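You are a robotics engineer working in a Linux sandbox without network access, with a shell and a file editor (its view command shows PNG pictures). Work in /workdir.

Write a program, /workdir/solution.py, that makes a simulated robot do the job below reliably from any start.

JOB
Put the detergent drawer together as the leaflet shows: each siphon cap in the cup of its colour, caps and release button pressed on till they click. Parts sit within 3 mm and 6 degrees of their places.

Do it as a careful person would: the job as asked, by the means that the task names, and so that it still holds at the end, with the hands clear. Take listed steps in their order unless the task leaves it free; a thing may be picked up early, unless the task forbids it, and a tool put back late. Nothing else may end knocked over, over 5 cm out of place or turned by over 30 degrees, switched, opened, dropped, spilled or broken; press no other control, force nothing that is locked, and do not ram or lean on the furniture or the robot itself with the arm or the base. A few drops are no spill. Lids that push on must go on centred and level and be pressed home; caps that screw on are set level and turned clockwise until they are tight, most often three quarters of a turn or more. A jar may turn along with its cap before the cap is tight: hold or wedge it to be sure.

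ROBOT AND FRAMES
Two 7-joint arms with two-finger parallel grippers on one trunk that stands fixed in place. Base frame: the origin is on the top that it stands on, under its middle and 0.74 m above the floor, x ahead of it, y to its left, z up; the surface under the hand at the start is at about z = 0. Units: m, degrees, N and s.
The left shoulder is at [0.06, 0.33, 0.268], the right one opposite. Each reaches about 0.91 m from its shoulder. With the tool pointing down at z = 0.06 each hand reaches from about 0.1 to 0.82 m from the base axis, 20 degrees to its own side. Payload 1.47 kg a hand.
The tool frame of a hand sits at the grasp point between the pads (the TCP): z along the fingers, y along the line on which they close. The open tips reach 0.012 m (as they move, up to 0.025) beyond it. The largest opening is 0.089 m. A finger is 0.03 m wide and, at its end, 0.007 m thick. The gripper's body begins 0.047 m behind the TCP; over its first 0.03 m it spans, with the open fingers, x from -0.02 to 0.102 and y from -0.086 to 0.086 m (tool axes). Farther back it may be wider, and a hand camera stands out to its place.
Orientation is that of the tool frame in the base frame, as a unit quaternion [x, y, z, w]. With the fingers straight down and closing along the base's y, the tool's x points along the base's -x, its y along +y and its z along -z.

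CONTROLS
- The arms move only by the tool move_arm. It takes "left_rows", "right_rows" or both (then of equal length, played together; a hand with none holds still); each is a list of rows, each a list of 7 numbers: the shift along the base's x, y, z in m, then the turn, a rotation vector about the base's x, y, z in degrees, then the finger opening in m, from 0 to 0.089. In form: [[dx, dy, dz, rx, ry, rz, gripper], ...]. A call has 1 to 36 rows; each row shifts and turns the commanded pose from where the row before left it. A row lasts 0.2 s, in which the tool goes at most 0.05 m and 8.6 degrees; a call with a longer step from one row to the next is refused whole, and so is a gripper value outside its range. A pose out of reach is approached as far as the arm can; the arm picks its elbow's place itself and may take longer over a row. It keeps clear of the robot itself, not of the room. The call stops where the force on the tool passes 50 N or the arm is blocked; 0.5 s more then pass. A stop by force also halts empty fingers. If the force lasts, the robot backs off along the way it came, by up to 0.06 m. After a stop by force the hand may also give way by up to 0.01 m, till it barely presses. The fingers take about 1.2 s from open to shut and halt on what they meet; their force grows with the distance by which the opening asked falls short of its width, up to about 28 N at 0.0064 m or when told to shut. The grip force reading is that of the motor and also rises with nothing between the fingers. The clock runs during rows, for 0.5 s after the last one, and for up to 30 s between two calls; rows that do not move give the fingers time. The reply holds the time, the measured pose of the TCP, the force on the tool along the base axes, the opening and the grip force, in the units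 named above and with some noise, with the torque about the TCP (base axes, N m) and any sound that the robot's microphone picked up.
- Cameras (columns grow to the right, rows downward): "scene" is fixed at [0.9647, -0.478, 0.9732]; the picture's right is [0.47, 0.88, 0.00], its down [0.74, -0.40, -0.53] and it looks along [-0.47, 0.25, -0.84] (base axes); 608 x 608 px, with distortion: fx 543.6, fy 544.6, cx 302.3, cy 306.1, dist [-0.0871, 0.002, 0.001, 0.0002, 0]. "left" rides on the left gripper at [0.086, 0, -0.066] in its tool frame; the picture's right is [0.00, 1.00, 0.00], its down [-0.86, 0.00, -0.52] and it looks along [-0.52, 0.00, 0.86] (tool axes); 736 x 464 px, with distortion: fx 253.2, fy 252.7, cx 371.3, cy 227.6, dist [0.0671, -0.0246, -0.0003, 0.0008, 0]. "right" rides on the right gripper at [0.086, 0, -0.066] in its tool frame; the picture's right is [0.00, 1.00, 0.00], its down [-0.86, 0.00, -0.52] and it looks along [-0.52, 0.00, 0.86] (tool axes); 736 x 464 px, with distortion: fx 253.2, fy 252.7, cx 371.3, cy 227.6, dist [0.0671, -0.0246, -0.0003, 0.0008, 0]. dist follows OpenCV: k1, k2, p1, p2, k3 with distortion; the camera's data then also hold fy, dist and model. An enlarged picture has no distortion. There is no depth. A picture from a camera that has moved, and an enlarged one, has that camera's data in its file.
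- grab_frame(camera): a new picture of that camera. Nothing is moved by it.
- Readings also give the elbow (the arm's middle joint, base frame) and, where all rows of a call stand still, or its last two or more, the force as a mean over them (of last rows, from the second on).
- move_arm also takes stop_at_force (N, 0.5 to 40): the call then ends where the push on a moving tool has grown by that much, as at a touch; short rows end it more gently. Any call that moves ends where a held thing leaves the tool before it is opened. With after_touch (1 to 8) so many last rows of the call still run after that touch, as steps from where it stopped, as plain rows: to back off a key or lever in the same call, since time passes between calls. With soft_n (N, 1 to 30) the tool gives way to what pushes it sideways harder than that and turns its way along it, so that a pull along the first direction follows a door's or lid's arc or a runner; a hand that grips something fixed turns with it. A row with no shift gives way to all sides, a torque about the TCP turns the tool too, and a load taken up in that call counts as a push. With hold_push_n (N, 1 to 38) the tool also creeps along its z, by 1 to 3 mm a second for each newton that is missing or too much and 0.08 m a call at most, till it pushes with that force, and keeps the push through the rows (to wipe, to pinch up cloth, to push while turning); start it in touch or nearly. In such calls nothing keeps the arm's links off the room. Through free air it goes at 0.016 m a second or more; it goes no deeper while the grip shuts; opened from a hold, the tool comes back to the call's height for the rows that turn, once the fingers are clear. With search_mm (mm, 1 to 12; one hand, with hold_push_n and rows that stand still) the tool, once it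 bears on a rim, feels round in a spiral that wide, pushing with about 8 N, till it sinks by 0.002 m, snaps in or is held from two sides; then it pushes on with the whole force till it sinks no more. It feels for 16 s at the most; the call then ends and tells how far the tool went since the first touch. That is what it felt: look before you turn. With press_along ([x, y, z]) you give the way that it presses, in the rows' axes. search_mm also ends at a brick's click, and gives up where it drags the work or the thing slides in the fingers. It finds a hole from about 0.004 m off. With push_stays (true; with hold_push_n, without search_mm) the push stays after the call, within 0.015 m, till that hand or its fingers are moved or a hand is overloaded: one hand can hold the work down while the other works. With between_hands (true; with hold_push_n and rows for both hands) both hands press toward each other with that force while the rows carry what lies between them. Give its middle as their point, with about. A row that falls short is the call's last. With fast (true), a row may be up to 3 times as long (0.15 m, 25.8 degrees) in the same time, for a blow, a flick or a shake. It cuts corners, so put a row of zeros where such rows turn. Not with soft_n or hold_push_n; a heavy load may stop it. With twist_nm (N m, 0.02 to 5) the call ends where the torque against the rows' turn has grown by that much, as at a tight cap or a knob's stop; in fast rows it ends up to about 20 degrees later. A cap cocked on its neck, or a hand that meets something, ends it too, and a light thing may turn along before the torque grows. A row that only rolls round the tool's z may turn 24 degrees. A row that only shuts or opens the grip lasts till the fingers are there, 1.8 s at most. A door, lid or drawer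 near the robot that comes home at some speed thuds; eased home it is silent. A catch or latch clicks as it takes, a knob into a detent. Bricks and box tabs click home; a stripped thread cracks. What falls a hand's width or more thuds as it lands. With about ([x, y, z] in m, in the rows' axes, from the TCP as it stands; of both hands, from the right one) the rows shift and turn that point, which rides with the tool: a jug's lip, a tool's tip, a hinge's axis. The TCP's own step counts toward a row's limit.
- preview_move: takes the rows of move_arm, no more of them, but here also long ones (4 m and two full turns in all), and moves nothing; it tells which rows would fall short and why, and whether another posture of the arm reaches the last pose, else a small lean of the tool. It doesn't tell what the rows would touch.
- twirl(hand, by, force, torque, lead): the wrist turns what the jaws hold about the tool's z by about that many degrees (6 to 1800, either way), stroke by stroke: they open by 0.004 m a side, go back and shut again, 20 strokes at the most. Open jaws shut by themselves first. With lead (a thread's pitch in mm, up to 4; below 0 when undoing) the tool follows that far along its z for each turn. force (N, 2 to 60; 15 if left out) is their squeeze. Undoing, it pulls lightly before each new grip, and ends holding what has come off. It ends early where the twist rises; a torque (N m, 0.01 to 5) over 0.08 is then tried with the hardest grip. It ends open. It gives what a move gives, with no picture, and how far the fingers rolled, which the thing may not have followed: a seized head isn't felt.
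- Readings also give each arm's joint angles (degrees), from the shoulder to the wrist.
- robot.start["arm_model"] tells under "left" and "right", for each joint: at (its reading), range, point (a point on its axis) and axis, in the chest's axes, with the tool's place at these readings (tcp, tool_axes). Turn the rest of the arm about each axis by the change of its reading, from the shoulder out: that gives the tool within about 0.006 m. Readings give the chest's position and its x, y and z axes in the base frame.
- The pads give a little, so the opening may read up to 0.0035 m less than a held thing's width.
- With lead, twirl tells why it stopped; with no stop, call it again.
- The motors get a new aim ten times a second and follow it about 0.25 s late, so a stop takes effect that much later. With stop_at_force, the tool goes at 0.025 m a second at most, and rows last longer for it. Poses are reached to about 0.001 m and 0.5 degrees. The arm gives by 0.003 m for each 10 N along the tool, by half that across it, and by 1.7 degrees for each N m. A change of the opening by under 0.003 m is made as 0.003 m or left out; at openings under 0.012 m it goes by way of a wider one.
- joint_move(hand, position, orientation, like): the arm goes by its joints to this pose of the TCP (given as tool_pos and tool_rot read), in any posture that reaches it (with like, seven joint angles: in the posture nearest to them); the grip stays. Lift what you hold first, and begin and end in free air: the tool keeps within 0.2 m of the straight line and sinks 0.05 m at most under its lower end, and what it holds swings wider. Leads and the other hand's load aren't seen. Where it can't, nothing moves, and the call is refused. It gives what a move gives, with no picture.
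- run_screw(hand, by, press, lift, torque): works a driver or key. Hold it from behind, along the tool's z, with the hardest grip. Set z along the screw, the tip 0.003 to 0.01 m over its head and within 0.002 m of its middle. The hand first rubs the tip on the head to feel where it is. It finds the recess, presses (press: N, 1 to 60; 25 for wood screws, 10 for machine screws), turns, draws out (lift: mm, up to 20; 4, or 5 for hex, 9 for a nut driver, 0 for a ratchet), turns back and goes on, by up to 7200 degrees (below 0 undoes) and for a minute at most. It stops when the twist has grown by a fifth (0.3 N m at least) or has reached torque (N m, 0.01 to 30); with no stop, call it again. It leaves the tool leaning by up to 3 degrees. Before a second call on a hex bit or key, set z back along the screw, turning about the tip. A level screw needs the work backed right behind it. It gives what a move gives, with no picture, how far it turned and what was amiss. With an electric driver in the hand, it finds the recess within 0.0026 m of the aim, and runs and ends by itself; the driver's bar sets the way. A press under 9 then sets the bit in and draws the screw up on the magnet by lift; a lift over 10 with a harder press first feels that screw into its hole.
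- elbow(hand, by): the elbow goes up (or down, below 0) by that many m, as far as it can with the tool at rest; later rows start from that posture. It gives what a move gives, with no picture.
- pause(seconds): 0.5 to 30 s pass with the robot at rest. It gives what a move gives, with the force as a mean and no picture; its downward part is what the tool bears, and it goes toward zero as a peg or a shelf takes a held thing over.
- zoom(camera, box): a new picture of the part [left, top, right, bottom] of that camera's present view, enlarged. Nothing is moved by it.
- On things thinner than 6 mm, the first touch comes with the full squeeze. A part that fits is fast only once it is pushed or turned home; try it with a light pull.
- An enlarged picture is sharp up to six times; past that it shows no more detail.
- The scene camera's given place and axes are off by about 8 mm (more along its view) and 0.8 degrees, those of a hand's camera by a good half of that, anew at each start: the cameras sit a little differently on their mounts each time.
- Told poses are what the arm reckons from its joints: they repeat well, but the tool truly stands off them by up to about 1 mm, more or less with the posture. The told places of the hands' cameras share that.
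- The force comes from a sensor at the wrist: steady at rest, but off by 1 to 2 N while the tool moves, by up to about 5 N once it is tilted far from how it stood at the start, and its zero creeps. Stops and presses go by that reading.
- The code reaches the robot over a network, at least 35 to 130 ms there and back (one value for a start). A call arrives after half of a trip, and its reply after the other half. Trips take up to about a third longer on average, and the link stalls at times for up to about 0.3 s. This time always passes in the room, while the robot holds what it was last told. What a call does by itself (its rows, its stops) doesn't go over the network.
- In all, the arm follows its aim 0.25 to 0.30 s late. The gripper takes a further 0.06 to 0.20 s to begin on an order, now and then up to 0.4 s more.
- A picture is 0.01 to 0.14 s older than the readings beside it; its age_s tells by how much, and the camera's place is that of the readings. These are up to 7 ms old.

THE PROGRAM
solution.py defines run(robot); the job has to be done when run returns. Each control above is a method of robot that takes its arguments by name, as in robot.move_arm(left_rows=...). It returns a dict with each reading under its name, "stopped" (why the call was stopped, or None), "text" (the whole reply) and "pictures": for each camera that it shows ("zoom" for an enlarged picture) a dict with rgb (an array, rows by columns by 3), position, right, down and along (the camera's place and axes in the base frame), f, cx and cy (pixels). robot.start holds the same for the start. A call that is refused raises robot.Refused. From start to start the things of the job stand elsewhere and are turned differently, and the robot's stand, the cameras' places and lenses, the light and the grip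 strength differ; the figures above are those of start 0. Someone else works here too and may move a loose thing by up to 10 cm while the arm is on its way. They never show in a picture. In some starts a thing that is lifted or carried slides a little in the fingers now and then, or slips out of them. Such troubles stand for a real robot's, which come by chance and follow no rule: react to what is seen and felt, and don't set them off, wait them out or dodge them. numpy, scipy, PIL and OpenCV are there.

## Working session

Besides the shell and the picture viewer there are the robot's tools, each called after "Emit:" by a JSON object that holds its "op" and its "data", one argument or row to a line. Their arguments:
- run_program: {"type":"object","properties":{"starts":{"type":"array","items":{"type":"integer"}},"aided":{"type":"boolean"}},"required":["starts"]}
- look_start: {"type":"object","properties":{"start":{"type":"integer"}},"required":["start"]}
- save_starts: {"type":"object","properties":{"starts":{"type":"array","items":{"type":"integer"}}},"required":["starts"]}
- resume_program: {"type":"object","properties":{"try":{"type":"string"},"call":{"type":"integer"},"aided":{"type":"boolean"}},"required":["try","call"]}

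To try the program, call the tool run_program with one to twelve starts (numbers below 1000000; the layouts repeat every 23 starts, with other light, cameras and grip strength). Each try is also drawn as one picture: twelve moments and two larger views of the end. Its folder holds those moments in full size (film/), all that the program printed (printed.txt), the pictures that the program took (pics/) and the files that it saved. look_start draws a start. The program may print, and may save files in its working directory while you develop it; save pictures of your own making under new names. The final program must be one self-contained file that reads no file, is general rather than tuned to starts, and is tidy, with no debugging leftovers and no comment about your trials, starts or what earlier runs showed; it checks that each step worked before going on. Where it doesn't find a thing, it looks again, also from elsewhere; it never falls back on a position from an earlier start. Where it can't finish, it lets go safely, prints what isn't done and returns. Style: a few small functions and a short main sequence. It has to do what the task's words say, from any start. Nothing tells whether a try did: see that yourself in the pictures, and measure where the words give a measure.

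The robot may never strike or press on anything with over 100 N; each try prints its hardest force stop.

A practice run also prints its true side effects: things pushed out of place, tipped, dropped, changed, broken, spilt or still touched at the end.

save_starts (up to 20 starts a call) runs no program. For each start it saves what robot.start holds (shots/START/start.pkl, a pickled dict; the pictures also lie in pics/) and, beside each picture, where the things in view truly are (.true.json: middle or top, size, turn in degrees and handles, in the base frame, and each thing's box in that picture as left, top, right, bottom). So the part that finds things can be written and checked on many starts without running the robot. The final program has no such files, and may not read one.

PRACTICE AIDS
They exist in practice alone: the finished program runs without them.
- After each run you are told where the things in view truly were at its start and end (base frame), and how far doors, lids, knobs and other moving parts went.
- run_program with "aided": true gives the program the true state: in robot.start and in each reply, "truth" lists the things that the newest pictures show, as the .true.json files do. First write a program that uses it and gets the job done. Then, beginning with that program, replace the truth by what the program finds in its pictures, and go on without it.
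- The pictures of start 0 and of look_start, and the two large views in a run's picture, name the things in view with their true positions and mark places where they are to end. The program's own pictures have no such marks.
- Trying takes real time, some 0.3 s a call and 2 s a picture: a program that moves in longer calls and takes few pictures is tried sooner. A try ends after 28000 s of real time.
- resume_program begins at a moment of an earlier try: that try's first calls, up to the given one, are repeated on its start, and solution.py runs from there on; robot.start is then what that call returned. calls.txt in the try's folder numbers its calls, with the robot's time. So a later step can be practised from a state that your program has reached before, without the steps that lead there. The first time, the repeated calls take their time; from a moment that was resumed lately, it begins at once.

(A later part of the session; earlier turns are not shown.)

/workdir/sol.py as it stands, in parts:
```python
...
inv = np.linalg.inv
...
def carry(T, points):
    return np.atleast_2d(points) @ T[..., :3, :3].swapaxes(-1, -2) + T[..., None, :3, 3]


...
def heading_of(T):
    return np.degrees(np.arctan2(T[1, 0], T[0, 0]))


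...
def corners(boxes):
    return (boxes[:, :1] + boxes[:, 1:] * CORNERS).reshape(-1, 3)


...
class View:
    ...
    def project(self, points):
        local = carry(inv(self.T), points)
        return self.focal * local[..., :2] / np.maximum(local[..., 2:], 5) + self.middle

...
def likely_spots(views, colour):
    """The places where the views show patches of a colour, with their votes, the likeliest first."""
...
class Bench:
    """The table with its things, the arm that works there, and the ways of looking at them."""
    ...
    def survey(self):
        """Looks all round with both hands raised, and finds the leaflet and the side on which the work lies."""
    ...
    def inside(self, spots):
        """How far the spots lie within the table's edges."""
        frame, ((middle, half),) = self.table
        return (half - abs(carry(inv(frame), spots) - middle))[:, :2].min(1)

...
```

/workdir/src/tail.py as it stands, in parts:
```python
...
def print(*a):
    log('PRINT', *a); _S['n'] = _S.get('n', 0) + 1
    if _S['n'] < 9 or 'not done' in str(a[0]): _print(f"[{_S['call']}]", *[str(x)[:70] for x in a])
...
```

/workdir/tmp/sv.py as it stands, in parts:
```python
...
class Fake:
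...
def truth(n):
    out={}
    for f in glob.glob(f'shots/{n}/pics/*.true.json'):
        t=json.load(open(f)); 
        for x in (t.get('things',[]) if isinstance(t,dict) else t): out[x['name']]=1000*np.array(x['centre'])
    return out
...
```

```bash
cd /workdir; cat src/d_scene.py
```

```text
# ---------------------------------------------------------------- knowing where things are

class Bench:
    """The table with its things, the arm that works there, and the ways of looking at them."""

    def __init__(self, robot):
        self.robot = robot
        self.arm, self.idle = Arm(robot, 'left'), Arm(robot, 'right')
        self.arm.other, self.idle.other = self.idle, self.arm
        self.drawer, self.block = make_drawer(), make_block()
        self.parts = make_parts(self.drawer)
        self.things = [self.drawer, self.block, *self.parts]
        self.leaflet, self.table, self.overview = None, None, []
        self.scene_box = [0, 0, *robot.start['pictures']['scene']['rgb'].shape[1::-1]]
        self.spread = np.array([8, 8, 5, 1, 1, 6])

    def others(self, thing):
        return [other for other in self.things if other.known and other is not thing]

    def leaflet_solids(self):
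        if self.leaflet is None:
            return []
        wedge = [(x, y, z) for x in (-218, 218) for y, z in ((-6, 0), (150, 275), (215, 0))]
        return [carry(self.leaflet, np.array(wedge))]

    def view(self, points=None, arm=None, with_leaflet=False):
        """A hand camera's picture, enlarged to just hold the points."""
        arm = arm or self.arm
        focal, centre, size = arm.lens
        middle, half, within = size / 2, size / 2, np.inf
        if points is not None:
            local = carry(inv(arm.T @ arm.camera @ arm.mount), points)
            pixels = np.clip(1.02 * focal * local[:, :2] / np.maximum(local[:, 2:], 5) + centre, 0, size)
            within = local[:, 2].max()
            half = size / 2 * np.clip(((np.ptp(pixels, axis=0) + 12) / size).max(), 1 / 6, 1)
            middle = np.clip((pixels.min(0) + pixels.max(0)) / 2, half, size - half)
        box = np.clip([middle - half, middle + half], 0, size).ravel().tolist()
        view = View(self.robot.zoom(camera=arm.side, box=box)['pictures']['zoom'], arm.mount, arm.cast)
        arm.T = view.told @ inv(arm.camera)
        arm.bias = arm.T[:3, 3] - arm.told
        if arm.load:
            arm.load.T = arm.T @ arm.grip
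        leaflet = [] if with_leaflet else self.leaflet_solids()
        view.leave_out(arm.solids(.7)[:-3] + arm.other.solids(6) + leaflet, within)
        return view

    def view_of(self, *things, margin=6):
        points = [carry(thing.T, corners(thing.outer + [0 * Z, [margin] * 3])) for thing in things]
        return self.view(np.vstack(points), with_leaflet=True)

    def scene_view(self):
        view = View(self.robot.zoom(camera='scene', box=self.scene_box)['pictures']['zoom'], np.eye(4), 0)
        view.leave_out(self.arm.solids(12) + self.idle.solids(12) + self.leaflet_solids())
        view.cast = colour_cast([view])
        return view

    def in_sight(self, tools, postures, spot):
        """Whether the camera, at each tool pose, has a free line to the spot."""
        arm, eyes = self.arm, (tools @ CAMERA)[:, :3, 3]
        line = spot + np.linspace(.1, .8, 8)[:, None] * (eyes - spot)[:, None]
        fixed, own = arm.fixed_balls(), arm.balls(arm.frames(postures))[:, arm.link < 4]
        gaps = [(norm(line[:, :, None] - fixed[:, :3]) - fixed[:, 3]).min((1, 2)),
                (norm(line[:, :, None] - own[:, None]) - arm.radii[arm.link < 4]).min((1, 2)),
                *[ball_gap(carry(inv(T), line), 0, solid) for T, solid in arm.room]]
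        return np.min(gaps, 0) > 20

    def has_view(self, spot):
        arm = self.arm
        x, y, depth = carry(inv(arm.T @ CAMERA), spot)[0]
        ray = (arm.T @ CAMERA)[:3, 3] - spot
        return (abs(x) < .9 * depth and -.65 * depth < y < .1 * depth and norm(ray) < 520 and ray[2] > .7 * norm(ray)
                and self.in_sight(arm.T[None], arm.q, spot)[0])

    def face(self, spot, distance, heading=None):
        """Points the hand at a spot from above; with a heading, so that the camera stands about on that side."""
        for further in (0, 70, 160):
            tools = (pose(spot) @ LEANS[:, None] @ spins(45) @ DOWN @ pose(-(distance + further) * Z)).reshape(-1, 4, 4)
            postures, cost = self.arm.reach(tools, self.arm.boxes())
            cost += 4 * (1 + tools[:, 2, 2]) + np.where(self.in_sight(tools, postures, spot), 0, 5)
            if heading is not None:
                cost -= 3 * tools[:, :3, 0] @ pose(turn=heading * Z)[:3, 0]
            if np.isfinite(cost.min()):
                break
        self.arm.travel_to_best(postures, cost)
        self.arm.spread_fingers()

    def heading(self):
        return heading_of(self.arm.T)

    def survey(self):
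        """Looks all round with both hands raised, and finds the leaflet and the side on which the work lies."""
        arms = self.arm, self.idle
        turns = [115 * np.sign(arm.q[6]) * arm.signs[6] * Z for arm in arms]
        views = {arm: [] for arm in arms}
        for step in range(3):
            rows = {}
            for arm, turn in zip(arms, turns):
                rows.update(arm.rows(0 * Z, turn, 5) if step else arm.rows((450 - arm.T[2, 3]) * Z, 0 * Z, 5))
            reply = self.robot.move_arm(**rows)
            for arm in arms:
                arm.read(reply)
            for arm in arms:
                views[arm].append(self.view(arm=arm))
        for arm in arms:
            arm.cast = colour_cast(views[arm])
            for view in views[arm]:
                view.cast = arm.cast
        self.overview = [self.scene_view(), *views[self.arm], *views[self.idle]]
        self.leaflet = find_leaflet(self.overview)
        for view in self.overview:
            view.leave_out(self.leaflet_solids())
        self.table = find_table(self.overview, self.leaflet)
        self.fence()
        spots = [(*spot, vote) for colour in HUES for spot, vote in likely_spots(self.overview, colour)
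                 if self.inside(spot) > 0]
        if sum(y * vote for _, y, _, vote in spots) < 0:
            self.arm, self.idle = self.idle, self.arm
        self.park(np.array(spots))
        return views[self.arm]

    def inside(self, spots):
        """How far the spots lie within the table's edges."""
        frame, ((middle, half),) = self.table
        return (half - abs(carry(inv(frame), spots) - middle))[:, :2].min(1)

    def fence(self):
        """Tells the arms where the leaflet, the wall behind the table and the neighbouring benches are."""
        frame, top = self.table
        (left, *_), (right, back, _) = corners(top)[[0, -1]]
        walls = as_boxes([(-3000, 3000, back - 30, 3000, 0, 3000), (-3000, left - 250, -3000, 3000, 0, 3000),
                          (right + 250, 3000, -3000, 3000, 0, 3000)])
        self.arm.room = self.idle.room = [
            (self.leaflet @ LEAFLET_LEAN, LEAFLET), (self.leaflet, LEAFLET_FOOT), (frame, walls)]

    def measure_leaflet(self):
        """Corrects the leaflet's place from close by."""
        board = Thing('leaflet', 'white', [(-210, 210, 0, 2, 0, 305, 0)])
        self.face(carry(self.leaflet, -40 * Y)[0], 300)
        view, spread = self.view(with_leaflet=True), ON_TABLE * [2, 2, 1, 1, 1, .5]
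        found = fit([view], board, self.leaflet @ LEAFLET_LEAN, spread, self.others(None))
        if found.quality > .6:
            self.leaflet = found.T @ inv(LEAFLET_LEAN)
            self.fence()

    def park(self, spots):
        """Draws the idle arm in over its own foot, turned away from the spots of the work."""
        idle = self.idle
        places = pose(idle.base) @ spins(30)[:, None] @ pose([[250, 0, 380], [350, 0, 380]])
        tools = (places[:, :, None] @ spins(90) @ DOWN).reshape(-1, 4, 4)
        postures, cost = idle.reach(tools, idle.boxes())
        cost += 2 * np.exp(-abs(idle.clearance(postures, idle.boxes())) / 40) + 2 * (postures[:, 5] < 0)
        balls = np.concatenate([idle.balls(idle.frames(postures))[:, idle.link > 2], tools[:, None, :3, 3]], 1)
        spots = np.vstack([spots, [*self.arm.base / 2, spots[:, 3].mean()]])
        distances = norm(balls[:, :, None, :2] - spots[:, :2]).min(1)
        cost += np.exp((400 - distances) / 100) @ spots[:, 3] / spots[:, 3].mean()
        idle.travel_to_best(postures, cost)

    def change_arms(self):
        """Parks the working arm and goes on with the other one."""
        self.arm, self.idle = self.idle, self.arm
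        self.park(np.array([[*thing.centre(), 1] for thing in self.things if thing.T is not None]))

    def calibrate(self):
        """Finds how the camera truly sits on the hand, from the drawer as it shows from four sides."""
        self.find([self.drawer])
        drawer, arm, start = self.drawer, self.arm, self.heading()
        marks, sightings = corners(drawer.outer), []
        for heading in start + np.arange(1, 5) * 90:
            self.face(drawer.centre(), 170, heading)
            view = self.view_of(drawer, margin=18)
            found = best_fit(view, drawer, [(drawer.T, np.array([8, 8, 6, 2, 2, 3]), 0)] * 3, [])
            if found.quality < .7:
                drawer.known = False
                raise Setback('the drawer is not where it was')
            sightings.append((view.told, carry(inv(view.T) @ found.T, marks)))

        def errors(x):
            placed = carry(pose(x[6:9], x[9] * Z), marks)
            misses = [(carry(told @ pose(x[:3], x[3:6]), seen) - placed).ravel() for told, seen in sightings]
            return np.concatenate([*misses, x[:3] / 10, x[3:6], x[8:9] * 3])

        x = least_squares(errors, [0] * 6 + [*drawer.T[:2, 3], 0, heading_of(drawer.T)]).x
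        drawer.known = abs(errors(x)[:-7]).max() < 3
        if not drawer.known:
            raise Setback('the views of the drawer disagree')
        arm.mount, self.spread = pose(x[:3], x[3:6]), ON_TABLE
        drawer.seen_at(pose(x[6:9], x[9] * Z))

    def identify(self, things, spot, views):
        """Adds a view of a spot to the views, and tries which of the things lies there and how.

        Returns that thing, if any, and whether its pose is beyond doubt.
        """
        reach = max(thing.radius for thing in things) + 15
        views.append(self.view(spot + CORNERS * [reach, reach, 15] * .8))
        fits = [(found, thing) for thing in things if not thing.astray
                for found in recognise(views, thing, spot, self.spread, self.others(thing))]
        fits += [(fit(views, thing, thing.T, spread, self.others(thing)), thing) for thing in things
                 if thing.known or thing.riders for spread in (2 * UNMOVED, self.spread)]
        best, thing = max(fits, key=lambda entry: entry[0].evidence, default=(None, None))
        if best is None or not convincing(best):
            return None, False
        thing.seen_at(best.T)
        rivals = [found.evidence for found, other in fits
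                  if other is not thing or thing.apart(found.T, best.T) > thing.radius / 3]
        return thing, best.evidence > max(rivals, default=0) + 10

    def explained(self, spot, colour):
        """Whether a patch of colour belongs to a known thing or lies off the table."""
        things = [thing for thing in self.others(None)
                  if thing.colour == colour and (self.drawer.known or thing not in self.drawer.riders)]
        return self.inside(spot)[0] < 20 or spot[0] < -120 or any(
            ball_gap(carry(inv(thing.T), spot), 0, thing.outer) < 20 for thing in things)

    def unexplained(self, colour):
        return [spot for spot, _ in likely_spots(self.overview, colour) if not self.explained(spot, colour)]

    def find(self, things):
        """Finds those of the things that are not known: where they were, by the overview, then by looking round."""
        for lap in range(3):
            for colour in dict.fromkeys(thing.colour for thing in things):
                last = [thing.spot() for thing in things if thing.colour == colour and thing.T is not None]
                spots = self.unexplained(colour)
                for spot in (last + spots)[:5 + 2 * lap]:
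                    missing = [thing for thing in things if thing.colour == colour and not thing.known]
                    if missing and not self.explained(spot, colour):
                        try:
                            if lap or not self.has_view(spot):
                                self.face(spot, 260 - 30 * lap, chance.uniform(0, 360) if lap else None)
                            self.identify(missing, spot, [])
                        except Setback:
                            continue
            if all(thing.known for thing in things):
                return
            self.look_round(next(thing for thing in things if not thing.known), lap)
        missing = [thing for thing in things if not thing.known]
        for thing in missing:
            thing.astray = thing.T is not None and thing is not self.drawer
        raise Setback('not found: ' + ', '.join(thing.name for thing in missing))

    def rummage(self, part, spot):
        """Looks from three sides for a part that is astray near a spot. Tells whether it was found."""
        views, reach = [], part.radius + 75
        for heading in self.heading() + np.array([0, 120, 240]):
            self.face(spot, 80 + reach / 2, heading)
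            views.append(self.view(spot + CORNERS * [reach, reach, 15] * .8))
        if norm(self.drawer.centre() - spot) < 150:
            self.track(self.drawer, [UNMOVED, ON_TABLE * .6], views[-1])
        found = unearth(views, part, spot, self.others(part))
        if found.quality > SEEN - .07 and found.evidence > EVIDENT:
            part.seen_at(found.T)
        return part.known

    def find_stray(self, part):
        """Finds a part that is astray: where it was last, where its colour shows, or in another thing."""
        spots = [part.spot()]
        for lap in range(3):
            for spot in spots:
                with contextlib.suppress(Setback):
                    if self.rummage(part, spot):
                        return
            self.look_round(part, lap)
            spots = self.unexplained(part.colour)[:2]
            holders = [*carry(self.drawer.T, np.array([[-50, 0, 18], [50, 0, 18]])),
                       *[other.centre() for other in self.others(part)[1:] if other not in self.drawer.riders]]
            spots += sorted(holders, key=lambda spot: norm(spot - part.centre()))[:2 + 2 * lap]
        raise Setback(f'not found: {part.name}')

    def look_round(self, thing, lap):
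        """Takes a new overview, from over the thing's last place at first, and from farther off in later laps."""
        middle = np.append(self.arm.base[:2] / 2 + [280, 0], 0) if thing.T is None else thing.centre() * [1, 1, 0]
        self.overview = []
        for turn in (0, 180):
            heading = self.heading() + turn + 60 * lap
            self.face(middle + (lap > 1) * 150 * pose(turn=heading * Z)[:3, 0], 330, heading)
            self.overview.append(self.view())
        self.overview.append(self.scene_view())

    def look(self, thing):
        """Makes sure of a thing's pose from close by, and from other sides if in doubt. True if the hand stayed."""
        views = []
        for turn in (0, 90, 90):
            if turn:
                self.face(thing.centre(), 110, self.heading() + turn)
            seen, sure = self.identify([thing], thing.centre(), views)
            if not seen:
                thing.known = False
                raise Setback(f'the {thing.name} is not where it was')
            if sure:
                break
        return len(views) == 1

    def track(self, thing, spreads, view=None):
        """Corrects a known thing's pose by a picture. Tells whether it was seen there."""
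        tries = [(thing.T, spread, 1) for spread in spreads]
        found = best_fit(view or self.view_of(thing), thing, tries, self.others(thing))
        if convincing(found):
            thing.seen_at(found.T)
        return convincing(found)

    def track_drawer(self):
        before = self.drawer.T
        if not self.track(self.drawer, [UNMOVED, ON_TABLE * .6]) or self.drawer.apart(before, self.drawer.T) > 8:
            self.drawer.known = False
            raise Setback('the drawer is not where it was')

    def track_load(self, view=None):
        """Measures how the part sits in the fingers, where it may have slid or swung. Tells whether it was seen."""
        arm, part = self.arm, self.arm.load
        others, axes = self.others(part), arm.T[:3, :3]
        tries = [(part.T, GRIPPED, 0), (raised(part.T, -4), SLID, 1), (part.T, SHIFTED, 4), (part.T, SWUNG, 4)]
        found = best_fit(view or self.view_of(part), part, tries, others, axes)
        seen = convincing(found)
        if not seen:
            pad = arm.T @ pose((fingertip(arm.width) - 5) * Z)
            swung = pad @ pose(turn=np.arange(-90, 91, 30)[:, None] * Y) @ inv(pad) @ part.T
            view = self.view(carry(swung, corners(part.outer)).reshape(-1, 3), with_leaflet=True)
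            found = best_fit(view, part, [(T, SHIFTED, 0) for T in swung], others, axes)
            seen = found.quality > SEEN + .1 and found.evidence > EVIDENT
        if seen:
            part.seen_at(found.T)
        arm.grip = inv(arm.T) @ part.T
        return seen

    def take_stock(self):
        """Gets to know the leaflet, the camera and the places of all things."""
        views = self.survey()
        persist(self.calibrate, 4)
        for view in views:
            view.T = view.told @ self.arm.mount
        persist(self.measure_leaflet)
        divider, flap = self.parts[:2]
        flap.sunk = self.block.outer[0, :, 2].sum()
        persist(lambda: self.find(self.parts))
        self.block.seen_at(flap.T @ pose([0, 22 * np.sign(carry(inv(flap.T), divider.centre())[0, 1]), -8]))
        self.overview, flap.sunk = [], -np.inf
```

```bash
cd /workdir; cat src/c_vision.py; cat tmp/sv.py; ls runs/049_start332 runs/049_start332/pics | head -40
```

```text
# ---------------------------------------------------------------- seeing

# Colours are the logarithms of red and blue over green. HUES gives each strong colour's hue and least saturation.
TABLE_TINT, BROWN, ASIDE = np.array([[.19, -.22], [2.25, -2.6], [.76, .65]])
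HUES = {'blue': (137, .3), 'green': (-142, .35), 'red': (-2, .6), 'orange': (-63, .75)}
# How far a pose may be off, in shift and turn.
UNMOVED, ON_TABLE = np.array([[.8, .8, .4, .2, .2, .5], [5, 5, .5, .3, .3, 6]])
SNUG, LOOSE, ASKEW = np.array([[.7, .7, .3, .4, .4, .7], [2, 2, 5, 4, 4, 3], [5, 5, 8, 12, 12, 8]])
GRIPPED, SLID = np.array([[1, .7, .4, 1, 2, 1], [1, .7, 3, 1, 2, 1]])
SHIFTED, SWUNG = np.array([[5, 1.5, 6, 3, 10, 3], [10, 2, 10, 4, 25, 4]])
SEEN, EVIDENT = .62, 90
LEAFLET_LEAN = pose(turn=-30 * X)
LEAFLET = as_boxes([(-210, 210, 0, 8, 0, 305), (-130, 130, 0, 150, 0, 305)])
LEAFLET_FOOT = as_boxes([(-207, 207, 0, 190, -20, -2)])
Fit = namedtuple('Fit', 'T quality evidence')


class View:
    """An undistorted picture with its camera's pose. Its colours are taken relative to the table's."""

    def __init__(self, picture, mount, cast):
        self.told = pose(1000 * np.asarray(picture['position']))
        self.told[:3, :3] = np.transpose([picture['right'], picture['down'], picture['along']])
        self.T = self.told @ mount
        self.focal, self.middle = picture['f'], np.array([picture['cx'], picture['cy']])
        self.rgb = cv2.GaussianBlur(picture['rgb'].astype('f4'), (0, 0), .8)
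        self.size = np.array(self.rgb.shape[1::-1])
        self.chroma = np.log((self.rgb[..., ::2] + 4) / (self.rgb[..., 1:2] + 4))
        self.cast, self.colours = cast, {}
        self.clear = np.ones(self.size[::-1], bool)

    def leave_out(self, solids, within=np.inf):
        self.clear &= ~self.outline(solids, within)

    def project(self, points):
        local = carry(inv(self.T), points)
        return self.focal * local[..., :2] / np.maximum(local[..., 2:], 5) + self.middle

    def on_level(self, pixel, height):
        """Where the pixel's ray comes down to that height."""
        ray = self.T[:3, :3] @ [*(pixel - self.middle) / self.focal, 1]
        return self.T[:3, 3] + ray * (height - self.T[2, 3]) / min(ray[2], -1e-3)

    def scale(self, point):
        return self.focal / max(5, carry(inv(self.T), point)[0, 2])

    def sample(self, image, pixels):
        """The image's values at the pixels; 0 beyond its border."""
        x, y = np.moveaxis(np.clip(np.rint(pixels), 0, self.size - 1).astype(int), -1, 0)
        return image[y, x] * (abs(pixels - self.size / 2) < self.size / 2 - 2).all(-1)

    def outline(self, solids, within=np.inf):
        """The pixels that are covered by those convex solids that begin within a distance."""
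        mask = np.zeros(self.size[::-1], 'u1')
        for points in solids:
            depths = carry(inv(self.T), points)[:, 2:] - 15
            ahead = depths[:, 0] > 0
            if ahead.any() and depths.min() < within - 15:
                shares = (depths[ahead] / (depths[ahead] - depths[~ahead].T))[..., None]
                cuts = points[ahead, None] * (1 - shares) + points[~ahead] * shares
                pixels = self.project(np.vstack([points[ahead], *cuts]))
                cv2.fillConvexPoly(mask, cv2.convexHull(pixels.astype('i4')), 1)
        return mask > 0

    def shows(self, colour):
        """How far each pixel has a colour, from 0 to 1."""
        if colour not in self.colours:
            chroma, lit = np.float32(self.chroma - self.cast), self.rgb.max(2)
            if colour == 'table':
                share = (lit > 30) & (abs(chroma @ BROWN - 1.2) < .55) & (abs(chroma @ ASIDE) < .065)
            elif colour == 'white':
                grey = (lit > 50) & (chroma @ BROWN > -.9) & (abs(chroma @ ASIDE) < .12)
                share = np.clip(1.25 - chroma @ BROWN / .7, 0, 1) * grey
            else:
                hue, least = HUES[colour]
                along = chroma @ pose(turn=hue * Z)[:2, 0]
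                share = (lit > 25) & (along > least) & (along > .88 * norm(chroma))
            self.colours[colour] = np.float32(share)
        return self.colours[colour]

    def spots(self, colour):
        """The places of the patches of a colour, each with a vote that grows with the bare table round it.

        White is taken at two strengths, to tell white things from a sheen on the table.
        """
        for strength in (.7, .95) if colour == 'white' else (.5,):
            bare = (self.shows('table') > 0) | (self.shows('white') > 0) & (self.shows('white') < strength - .05)
            patches = np.uint8((self.shows(colour) > strength) & self.clear)
            _, labels, stats, middles = cv2.connectedComponentsWithStats(patches)
            for label in np.flatnonzero(stats[1:, 4] > 12) + 1:
                place = self.on_level(middles[label], 18)
                area = stats[label, 4] / self.scale(place) ** 2
                if (700 if colour == 'white' else 80) < area < 40000 and norm(place[:2]) < 1150:
                    near, far = (cv2.dilate(np.uint8(labels == label), np.ones((k, k))) for k in (7, 13))
                    border = (far > near) & self.clear
                    yield [*place, .1 + bare[border].sum() / (border.sum() + 20)]


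def colour_cast(views):
    """A camera's colour cast, from the table's brown in its views."""
    chroma = np.vstack([view.chroma[view.clear & (view.rgb[..., 1] > 40)][::11] for view in views])
    chroma = chroma[(abs(chroma @ ASIDE) < .12) & (abs(chroma @ BROWN - 1.2) < 1)]
    brown = chroma[np.argsort(chroma @ BROWN)][int(.7 * len(chroma)):int(.95 * len(chroma))].mean(0)
    for _ in range(3):
        brown = np.average(chroma, 0, np.exp(-(norm(chroma - brown) / .05) ** 2) + 1e-12)
    return brown - TABLE_TINT


def likely_spots(views, colour):
    """The places where the views show patches of a colour, with their votes, the likeliest first."""
    spots = np.array([spot for view in views for spot in view.spots(colour)]).reshape(-1, 4)
    while len(spots):
        near = norm(spots[:, None, :2] - spots[:, :2]) < 40
        group = near[(near @ spots[:, 3]).argmax()]
        yield np.average(spots[group, :3], 0, spots[group, 3]), spots[group, 3].sum()
        spots = spots[~group]


def anneal(score, first, scatters, count=500):
    """Looks for the best-scoring row: keeps the best few and scatters new ones round them, ever more narrowly."""
    rows = first
    for stage, scatter in enumerate(scatters):
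        best = rows[np.argsort(-score(rows, stage))[:25]]
        parents = best[chance.integers(len(best), size=count)]
        rows = np.vstack([best, parents + chance.normal(size=(count, len(scatter))) @ scatter])
    return rows[score(rows, len(scatters)).argmax()]


def find_leaflet(views):
    """The pose of the leaflet's foot: where a leaning white board with bare table round it fits all views."""
    along, up = np.linspace(-190, 190, 7), np.array([20, 70, 130])
    face = [(x, 0, z) for x in along for z in (6, 18, 110, 200, 280)]
    face += [(s * x, 0, z) for s in (-1, 1) for x in (206, 196) for z in up]
    beside = [(s * x, 0, z) for s in (-1, 1) for x in (215, 228) for z in up]
    before = [(x, y, 0) for x in along for y in (-5, -16)]
    points = np.vstack([carry(LEAFLET_LEAN, np.array(face + beside)), before])
    weights = np.r_[np.ones(len(face)), np.full(len(beside), -2), np.full(len(before), -1.5)]
    signs = [(view.shows('white') - view.shows('table')) * view.clear for view in views]

    def score(rows, stage):
        placed = carry(pose(rows * [1, 1, 0], rows * Z), points)
        return sum(view.sample(sign, view.project(placed)) for view, sign in zip(views, signs)) @ weights

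    first = chance.uniform([0, -900, 0], [1000, 900, 360], (20000, 3))
    best = anneal(score, first, [np.diag([k, k, k / 3]) for k in (30, 20, 12, 8, 4, 2)], 1200)
    return pose(best * [1, 1, 0], best * Z)


def find_table(views, leaflet):
    """The table's frame, turned about as the leaflet is, and the box of its top in that frame."""
    signs = [(2 * view.shows('table') - 1) * view.clear for view in views]
    along, beside = np.linspace(-1, 1, 31)[:, None, None] * X, np.array([-45, -25, -10, 10, 25, 45])

    def border(frame, side, span, nearest):
        """How clearly the table ends on one side, and how far off."""
        distances = nearest + np.arange(0, 640, 8)
        points = carry(frame @ pose(turn=side * Z), span * along + (distances[:, None, None] + beside)[..., None] * Y)
        seen = sum(view.sample(sign, view.project(points)) for view, sign in zip(views, signs))
        scores = np.clip(seen, -2, 2).sum(1) @ -np.sign(beside)
        return scores.max(), distances[scores.argmax()]

    frames = leaflet @ pose(turn=np.arange(-30, 31, 1.5)[:, None] * Z)
    frame = max(frames, key=lambda T: border(T, 0, 650, 150)[0] + border(T, 180, 650, 250)[0])
    sides = (90, 250, 400), (-90, 250, 400), (180, 650, 250), (0, 650, 150)
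    left, right, front, back = (border(frame, *side)[1] for side in sides)
    return frame, as_boxes([(-left, right, -front, back, 0, 0)])


def guesses(view, thing, spot, others):
    """The resting poses near a spot whose silhouettes best match the patch of the thing's colour."""
    shrink = min(1, np.clip(thing.radius, 20, 45) / thing.radius / view.scale(spot))
    known = view.outline([carry(other.T, solid) for other in others for solid in other.solids
                          if other.colour == thing.colour and other not in thing.riders])
    share = view.shows(thing.colour)
    contrast = np.tanh(8 * (share - cv2.blur(share, (int(5 / shrink) * 2 + 1,) * 2)))
    signs = (share - .5 + contrast / 2) * (view.clear & ~known)
    half = int(1.5 * thing.radius * view.scale(spot) * shrink) + 6
    span = half + int((thing.radius / 2 + 45) * view.scale(spot) * shrink)
    pixel = view.project(spot)[0]
    signs = cv2.resize(signs, None, fx=shrink, fy=shrink, interpolation=cv2.INTER_AREA)
    signs = cv2.warpAffine(signs, np.c_[np.eye(2), span - ((pixel + .5) * shrink - .5)], (2 * span + 1,) * 2)
    found = []
    for rest, spin in itertools.product(thing.rests, spins(6 if thing.radius > 60 else 12)):
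        centre = thing.centre(spin @ rest)
        T = pose(view.on_level(pixel, centre[2]) - centre) @ spin @ rest
        shape = np.zeros((2 * half + 1,) * 2, 'u1')
        for solid in thing.solids:
            hull = cv2.convexHull(np.int32(((view.project(carry(T, solid)) - pixel) * shrink + half) * 8))
            cv2.fillConvexPoly(shape, hull, 1, shift=3)
        outer, inner = cv2.dilate(shape, np.ones((7, 7))) - shape, shape - cv2.erode(shape, np.ones((7, 7)))
        pattern = np.float32(shape / shape.sum() + inner / inner.sum() - 2 * outer / outer.sum()) / 4
        _, score, _, at = cv2.minMaxLoc(cv2.matchTemplate(signs, pattern, cv2.TM_CCORR))
        place = view.on_level(pixel + (np.array(at) + half - span) / shrink, centre[2])
        found.append((score, pose(place - centre) @ spin @ rest))
    found.sort(key=lambda entry: -entry[0])
    chosen = []
    for score, T in found:
        good = score > max(.2, found[0][0] - .15)
        if good and len(chosen) < 12 and all(thing.apart(T, old) > .45 * thing.radius for old in chosen):
            chosen.append(T)
    return chosen


class Edges:
    """The edges of a thing and its riders as they should show in a view, and the picture's own edges across them."""

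    def __init__(self, view, thing, T, others):
        self.view, members, eye = view, [thing, *thing.riders], view.T[:3, 3]
        self.colour = np.max([view.shows(colour) for colour in {member.colour for member in members}], 0)
        poses = {other: other.T for other in others} | {thing: T}
        poses |= {rider: T @ inv(thing.T) @ rider.T for rider in thing.riders}
        seen = [member.edges_seen(poses[member], eye) for member in members]
        owners = np.repeat(members, [len(points) for points, *_ in seen])
        points, tangents, normals, outline = map(np.concatenate, zip(*seen))
        shown = view.sample(view.clear, view.project(points)) & (points[:, 2] > thing.sunk)
        for other, there in poses.items():
            covered = hidden(carry(inv(there), points), carry(inv(there), eye)[0], other.cores).any(1)
            shown &= (owners == other) | ~covered
        self.share = shown.mean()
        self.points = points[shown]
        self.pixels = view.project(self.points)
        self.stretch = view.project(self.points + tangents[shown]) - self.pixels
        self.along, self.weights = unit(self.stretch), norm(self.stretch) * np.where(outline[shown], 1, .5)
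        self.across = self.along[:, ::-1] * [1, -1]
        outward = view.project(self.points + normals[shown]) - self.pixels
        self.across *= np.where((outward * self.across).sum(1) < 0, -1, 1)[:, None]

    def slopes(self, about):
        """How far each point moves across its edge, in pixels, for a shift and a turn of the thing."""
        view = self.view
        depth = carry(inv(view.T), self.points)[:, 2:]
        slope = np.c_[view.focal * self.across, -((self.pixels - view.middle) * self.across).sum(1)]
        slope = slope / depth @ view.T[:3, :3].T
        return np.c_[slope, np.radians(np.cross(self.points - about, slope))]

    def peaks(self, reach):
        """The strength and the exact offset of the picture's edges within reach pixels of each point."""
        offsets = np.arange(-reach - 4, reach + 5)
        line = self.pixels[:, None] + self.across[:, None] * offsets[:, None]

        def read(image, aside):
            pixels = np.float32(line + aside * self.along[:, None])
            return cv2.remap(image, pixels, None, cv2.INTER_LINEAR, borderMode=cv2.BORDER_REPLICATE)

        colour = sum(read(self.view.rgb, aside) for aside in (-2, 0, 2)) / 3
        rise = norm(colour[:, 4:-2] - colour[:, 2:-4]) * 90 / (colour[:, 3:-3].max(2) + 40)
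        before, here, after = rise[:, :-2], rise[:, 1:-1], rise[:, 2:]
        strength = np.clip((here - 1.5) / (here + 2), 0, 1) * (here >= before) * (here > after)
        exact = offsets[4:-4] + np.clip((before - after) / np.minimum(2 * (before + after - 2 * here), -1e-6), -.5, .5)
        coloured = np.minimum(1, 2 * read(self.colour, 0))
        return strength * (.4 + .6 * np.maximum(coloured[:, 1:-7], coloured[:, 3:-5])), exact


def fit(views, thing, T, spread, others=(), axes=np.eye(3)):
    """Moves the thing's model from pose T onto the edges in the views.

    spread tells how far T may be off in shift and turn along the axes. The answer holds the pose, the share of the
    model's edges that was found, and the evidence: the length found, less the length missed.
    """
    start, about, state = T, thing.centre(T), np.zeros(6)
    basis = np.kron(np.eye(2), axes) * spread
    scale = np.mean([view.scale(about) for view in views])
    close = max(1.2, .3 * scale)
    for search in (1, .3, 0, 0, 0):
        sides = [edges for view in views if len((edges := Edges(view, thing, T, others)).points) > 14]
        if not sides:
            return Fit(start, 0, -1000)
        J = np.vstack([edges.slopes(thing.centre(T)) for edges in sides]) @ basis
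        lengths = np.concatenate([edges.weights for edges in sides])
        reach = int(np.clip(2.5 * search * norm(J).max(), 3 * close, 110))
        strength, offsets = map(np.vstack, zip(*[edges.peaks(reach) for edges in sides]))
        rows, weights = np.arange(len(J)), lengths / lengths.sum()
        if search:
            widths = np.geomspace(max(close, reach / 9), close, 5)
            blurred = [np.minimum(1, 2.5 * w * cv2.GaussianBlur(np.float32(strength), (6 * int(w) + 3, 1), w))
                       for w in widths]
            scatters = [np.linalg.cholesky(inv(np.eye(6) * 4 + J.T * weights @ J / w ** 2)).T for w in widths[:-1]]

            def score(steps, stage):
                found = blurred[stage][rows, np.clip(np.rint(steps @ J.T) + reach, 0, 2 * reach).astype(int)]
                return found @ weights - .004 * ((state + steps) ** 2).sum(1)

            step = anneal(score, search * chance.normal(size=(1200, 6)) * chance.random((1200, 1)) ** .3, scatters, 300)
        else:
            nearest = (strength * np.exp(-(offsets / (2 * close)) ** 2)).argmax(1)
            strength, offsets, step = strength[rows, nearest], offsets[rows, nearest], np.zeros(6)
            for _ in range(4):
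                trust = 200 / close ** 2 * weights * strength / (1 + (1.5 * (offsets - J @ step) / close) ** 2)
                step = np.linalg.solve(J.T * trust @ J + np.eye(6), J.T * trust @ offsets - state)
            quality = weights @ (np.minimum(1, 2 * strength) * (abs(offsets - J @ step) < close))
        state += step
        T = moved(start, *(basis @ state).reshape(2, 3), about)
    return Fit(T, quality * min(1, max(edges.share for edges in sides) / .2), (2 * quality - 1) * lengths.sum() / scale)


def convincing(found):
    """Whether a fit shows the thing; where much of it is in view, a smaller share of its edges will do."""
    return found.quality > SEEN or found.quality > SEEN - .08 and found.evidence > 2 * EVIDENT


def best_fit(view, thing, tries, others, axes=np.eye(3)):
    """Fits from each try in turn: a pose, its spread, and by how many tenths the fit has to beat the earlier ones."""
    best = None
    for T, spread, margin in tries:
        found = fit([view], thing, T, spread, others, axes)
        if best is None or found.evidence > best.evidence + margin * (abs(best.evidence) / 10 + 6):
            best = found
        if best.quality > .93:
            break
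    return best


def recognise(views, thing, spot, spread, others):
    """The fitted poses of the thing near a spot with their qualities, best first."""
    fits = [fit(views, thing, T, spread, others) for T in guesses(views[-1], thing, spot, others)]
    return sorted(fits, key=lambda found: -found.evidence)


class Search:
    """Looks for a part that may lie in any way on or in the known things, by the edges that they do not explain."""

    def __init__(self, views, part, spot, others):
        self.views, self.part, self.spot, self.others = views, part, spot, others
        self.origin = spot[:2] - 250
        self.ground = np.zeros((500, 500), 'f4')
        solids = [carry(other.T, solid) for other in others for solid in other.solids]
        for solid in sorted(solids, key=lambda solid: solid[:, 2].max()):
            hull = cv2.convexHull(np.int32((solid[:, :2] - self.origin) * 8))
            cv2.fillConvexPoly(self.ground, hull, solid[:, 2].max(), shift=3)
        self.shades = [self.shade(view.T[:3, 3]) for view in views]
        self.distances = [self.edge_distances(view) for view in views]
        self.skin = part.edges[:, :3] + part.edges[:, 12:13] * unit(part.edges[:, 6:9] + part.edges[:, 9:12])

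    def at(self, chart, points):
        x, y = np.moveaxis(np.clip(points[..., :2] - self.origin + .5, 0, 499).astype(int), -1, 0)
        return chart[y, x]

    def shade(self, eye):
        """Up to what height each place is hidden from the eye."""
        ground = cv2.erode(self.ground, np.ones((2, 2)))
        levels = []
        for share in np.arange(.01, 64 / eye[2], .005):
            toward_eye = np.c_[(1 - share) * np.eye(2), share * (eye[:2] - self.origin)]
            heights = cv2.warpAffine(ground, toward_eye, ground.shape, flags=cv2.WARP_INVERSE_MAP)
            levels.append((heights - share * eye[2]) / (1 - share))
        return np.max(levels, 0)

    def edge_distances(self, view):
        """For eight directions: how far each pixel is from an unexplained edge of the part's colour running so."""
        rgb, scale = cv2.GaussianBlur(view.rgb, (0, 0), .8), view.scale(self.spot)
        slopes = np.array([cv2.Sobel(rgb, -1, k, 1 - k) for k in (1, 0)]) * 500 / (rgb.max(2, keepdims=True) + 40)
        dx, dy = np.take_along_axis(slopes, (slopes ** 2).sum(0).argmax(2)[None, ..., None], 3)[..., 0]
        found = (cv2.Canny(np.int16(dx), np.int16(dy), 30, 55, L2gradient=True) > 0) & view.clear
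        found &= cv2.dilate(view.shows(self.part.colour), np.ones((7, 7))) > .3
        near = [other for other in self.others if norm(other.centre() - self.spot) < 300]
        known = [Edges(view, other, other.T, self.others) for other in near]
        distances = []
        for x, y in spins(22.5)[:8, :2, 0]:
            explained = np.zeros(found.shape, 'u1')
            for edges in known:
                ends = edges.pixels[:, None] + edges.stretch[:, None] * [[-.6], [.6]]
                ends = np.int32(ends[abs(edges.along @ [x, y]) > .9] + .5)
                cv2.polylines(explained, list(ends), False, 1, int(scale) + 2)
            wanted = found & (abs(dx * x + dy * y) < .3 * np.hypot(dx, dy)) & (explained == 0)
            distances.append(cv2.distanceTransform(np.uint8(~wanted), cv2.DIST_L2, 3) / scale)
        return np.minimum(distances, 100)

    def landed(self, T):
        """The poses moved up or down till the part just touches what lies under it."""
        points = carry(T, self.skin)
        return raised(T, (self.at(self.ground, points) - points[..., 2]).max(-1))

    def nudged(self, T, shift, turn):
        """The poses changed at random by about a shift, and by a turn that moves the part's ends about so far."""
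        middle, half = self.part.outer[0]
        turns = chance.normal(size=T.shape[:-2] + (3,)) * np.degrees(turn / np.sqrt(half @ half - half ** 2))
        return self.landed(pose(chance.normal(size=turns.shape) * shift) @ T @ pose(middle, turns) @ pose(-middle))

    def score(self, T, blur, rows):
        """For each pose: the length of the part's edges that the views show, less some for those that they miss."""
        total = -.5 * self.part.centre(T)[:, 2]
        for view, shade, distances in zip(self.views, self.shades, self.distances):
            points, _, outline, shown = self.part.edges_facing(carry(inv(T), view.T[:3, 3]), rows)
            points = carry(T, points)
            pixels = view.project(points)
            stretch = view.project(points + self.part.edges[rows, 3:6] @ T[:, :3, :3].swapaxes(1, 2)) - pixels
            shown &= view.sample(view.clear, pixels) & (points[..., 2] > self.at(shade, points))
            x, y = np.moveaxis(np.clip(pixels + .5, 0, view.size - 1).astype(int), -1, 0)
            way = np.rint(np.arctan2(stretch[..., 1], stretch[..., 0]) * 8 / np.pi).astype(int) % 8
            match = np.exp(-(distances[way, y, x] / blur) ** 2) - .3
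            total += (shown * (1 + outline) * norm(stretch) * match).sum(1) / view.scale(self.spot)
        return total

    def candidates(self, count=16000):
        """A few likely poses: many are strewn about and let settle, then the better ones climb toward the edges."""
        part = self.part
        rests = np.array([pose(), *part.rests])
        T = pose(turn=chance.uniform(0, 360, (count, 1)) * Z) @ rests[chance.integers(len(rests), size=count)]
        T = self.nudged(pose(self.spot + chance.normal(size=(count, 3)) * 40 - part.centre(T)) @ T, 0, 10)
        for turn in (12, 8, 6, 4):
            lower = self.nudged(T, 0, turn)
            T = np.where((part.centre(lower)[:, 2] < part.centre(T)[:, 2])[:, None, None], lower, T)
        broods = T[:, None]
        for blur, keep in zip(np.geomspace(9, 1.3, 12), np.geomspace(500, 30, 12).astype(int)):
            rows = chance.permutation(len(part.edges))[:130]
            T = broods.reshape(-1, 4, 4)
            scores = np.concatenate([self.score(T[k:k + 500], blur, rows) for k in range(0, len(T), 500)])
            scores = scores.reshape(len(broods), -1)
            best = broods[np.arange(len(broods)), scores.argmax(1)][np.argsort(-scores.max(1))[:keep], None]
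            broods = np.concatenate([best, self.nudged(np.repeat(best, 3000 // keep, 1), blur / 2.5, blur / 2.5)], 1)
        chosen, marks = [], part.middle + [0 * Z, 9 * Z]
        for T in best[:, 0]:
            if len(chosen) < 5 and all(norm(carry(T - old, marks)).max() > 4 for old in chosen):
                chosen.append(T)
        return chosen


def unearth(views, part, spot, others):
    """The best fit near a spot of a part that is astray; it may also have fallen into its seat."""
    tries = [(T, LOOSE) for T in Search(views, part, spot, others).candidates()]
    tries += [(T, ON_TABLE) for T in guesses(views[-1], part, spot, others)[:6]]
    if norm(part.centre(part.home()) - spot) < 150:
        tries += [(part.home(), SNUG), (raised(part.home(), 6), LOOSE), (raised(part.home(), part.entry / 2), LOOSE)]
    best = max((fit(views, part, T, spread, others) for T, spread in tries), key=lambda found: found.evidence)
    flipped = [fit(views, part, T, LOOSE, others) for T in part.flips(best.T)]
    return max(best, *flipped, key=lambda found: found.evidence)
from common import *
import json,os
class Fake:
    def __init__(s,d):
        s.n=int(d.split('start')[1]); s.start=pickle.load(open(f'shots/{s.n}/start.pkl','rb'))
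        s.files=sorted(glob.glob(d+'/pics/*_zoom.png'),key=lambda f:int(f.split('/')[-1].split('_')[0])); s.k=0; s.last=dict(s.start)
    def pic(s,k):
        j=json.load(open(s.files[k][:-4]+'.json')); j['rgb']=cv2.imread(s.files[k])[...,::-1]; return j
    def zoom(s,**k):
        s.k+=1; return dict(pictures=dict(zoom=s.pic(s.k-1)))
    def move_arm(s,**k):
        for i,h in enumerate(('left','right')):
            T=View(s.pic(s.k+i),np.eye(4),0).told@inv(CAMERA); sk=Skeleton(h); q=np.array([s.last[h+'_joint angles']],float)
            T0=sk.frames(q)[0,8]; sh,tu=difference(T0,T)
            for t in np.linspace(0,1,9)[1:]: q,ok=sk.solve(moved(T0,sh*t,tu*t,T0[:3,3])[None],q,4)
            s.last.update({h+'_tool_pos':T[:3,3]/1000,h+'_tool_rot':Rotation.from_matrix(T[:3,:3]).as_quat(),h+'_joint angles':q[0]})
        s.last['text']=''; s.last['stopped']=None
        return s.last
def truth(n):
    out={}
    for f in glob.glob(f'shots/{n}/pics/*.true.json'):
        t=json.load(open(f)); 
        for x in (t.get('things',[]) if isinstance(t,dict) else t): out[x['name']]=1000*np.array(x['centre'])
    return out
def benches():
    Bench.park=lambda s,spots:None
    for d in sorted(glob.glob('runs/04[123]_start*')):
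        r=Fake(d); b=Bench(r); b.survey(); yield r.n,b,truth(r.n)
W=['detergent drawer','drawer divider','cup cover','drawer front']
def report(b,tr,spots):
    spots=[(s,v) for s,v in spots if not b.explained(s,'white')]; out=[]
    for w in W:
        if w not in tr: out.append((-2,0));continue
        near=[(i,norm((s-tr[w])[:2])) for i,(s,v) in enumerate(spots) if norm((s-tr[w])[:2])<50]
        out.append(near[0] if near else (-1,0))
    return len(spots),out
if __name__=='__main__':
    def spots_at(view,levels):
        for level in levels:
            _, labels, stats, middles = cv2.connectedComponentsWithStats(np.uint8((view.shows('white') > level) & view.clear))
            for label in np.flatnonzero(stats[1:, 4] > 12) + 1:
                place = view.on_level(middles[label], 18)
                area = stats[label, 4] / view.scale(place) ** 2
                if 700 < area < 40000 and norm(place[:2]) < 1150:
                    near, far = (cv2.dilate(np.uint8(labels == label), np.ones((k, k))) for k in (7, 13))
                    border = (far > near) & view.clear
                    yield [*place, .1 + view.shows('table')[border].sum() / (border.sum() + 20)]
    for n,b,tr in benches():
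        s=f'{n} '
        for levels in ((.5,),(.5,.9),(.5,.75,.95)):
            View.spots_=View.spots; View.spots=lambda v,c:spots_at(v,levels)
            k,o=report(b,tr,likely_spots(b.overview,'white')); View.spots=View.spots_
            s+=f'| {k:2d}: '+' '.join(f'{i:2d}/{e:2.0f}' for i,e in o)+' '
        print(s,flush=True)
runs/049_start332:
calls.txt
film
film.png
fits.pkl
log.txt
pics
printed.txt
solution.py

runs/049_start332/pics:
000_left.json
000_left.png
000_right.json
000_right.png
000_scene.json
000_scene.png
002_zoom.json
002_zoom.png
003_zoom.json
003_zoom.png
005_zoom.json
005_zoom.png
006_zoom.json
006_zoom.png
009_zoom.json
009_zoom.png
010_zoom.json
010_zoom.png
011_zoom.json
011_zoom.png
018_zoom.json
018_zoom.png
019_zoom.json
019_zoom.png
021_zoom.json
021_zoom.png
024_zoom.json
024_zoom.png
026_zoom.json
```

Emit:
{"op": "save_starts", "data": {
  "starts": [332]
}}

```text
shots/332: start.pkl, pics/000_scene.true.json, pics/000_right.true.json, pics/000_left.true.json
```

```bash
cd /workdir; cat > tmp/tb.py <<'E'
from sv import *
Bench.park=lambda s,spots:None
r=Fake('runs/049_start332'); b=Bench(r); b.survey(); tr=truth(332)
fr,top=b.table
print(fr[:3,3],heading_of(fr),corners(top)[[0,-1]])
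for k,v in tr.items(): print(k,v.round(),b.inside(v).round())
for c in ('blue','green'):
    print(c,[(s.round(),round(v,2),b.inside(s).round()) for s,v in likely_spots(b.overview,c)])
ims=[]
for v in b.overview:
    im=v.rgb.astype('u1')[...,::-1].copy()
    P=corners(top)[[0,2,6,4,0]]
    for a,c in zip(P,P[1:]):
        pts=carry(fr,a+np.linspace(0,1,100)[:,None]*(c-a))
        for p,d in zip(v.project(pts),carry(inv(v.T),pts)[:,2]):
            if d>20 and abs(p).max()<3000: cv2.circle(im,tuple(int(x) for x in p),2,(0,0,255),-1)
    im[~v.clear]//=2
    ims.append(cv2.resize(im,(600,400)))
while len(ims)%3: ims.append(ims[0]*0)
cv2.imwrite('tmp/v.png',np.vstack([np.hstack(ims[i:i+3]) for i in range(0,len(ims),3)]))
E
python3 tmp/tb.py
```

```text
[ 489.04 -222.26    0.  ] -44.550565449715734 [[-744. -322.    0.]
 [ 696.  326.    0.]]
detergent drawer [ 361. -361.   23.] [133.]
drawer divider [ 554. -510.   36.] [163.]
liquid flap [ 523. -542.   35.] [118.]
softener cup [ 230. -446.   16.] [-19.]
bleach cup [ 555. -668.   16.] [51.]
cup cover [ 188. -150.    9.] [162.]
drawer front [ 52. -70.  29.] [124.]
blue siphon cap [ 507. -390.    8.] [215.]
green siphon cap [ 291. -535.    8.] [-40.]
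release button [ 333. -163.    9.] [255.]
leaflet [ 549. -142.  133.] [227.]
slotted block [ 538. -526.   10.] [140.]
blue [(array([ 504., -394.,   18.]), np.float64(5.41), array([210.])), (array([ 232., -449.,   18.]), np.float64(3.27), array([-20.])), (array([-705.,  674.,   18.]), np.float64(0.1), array([-736.]))]
green [(array([ 551., -666.,   18.]), np.float64(4.3), array([50.])), (array([ 292., -538.,   18.]), np.float64(3.82), array([-41.])), (array([-230.,  174.,   18.]), np.float64(0.3), array([-46.])), (array([-168.,  243.,   18.]), np.float64(0.2), array([-51.])), (array([-398.,   -1.,   18.]), np.float64(0.1), array([-142.])), (array([ 96., 490.,  18.]), np.float64(0.1), array([-36.])), (array([-136.,  805.,   18.]), np.float64(0.1), array([-423.])), (array([-321.,   93.,   18.]), np.float64(0.1), array([-55.])), (array([-96., 300.,  18.]), np.float64(0.1), array([-39.]))]
```

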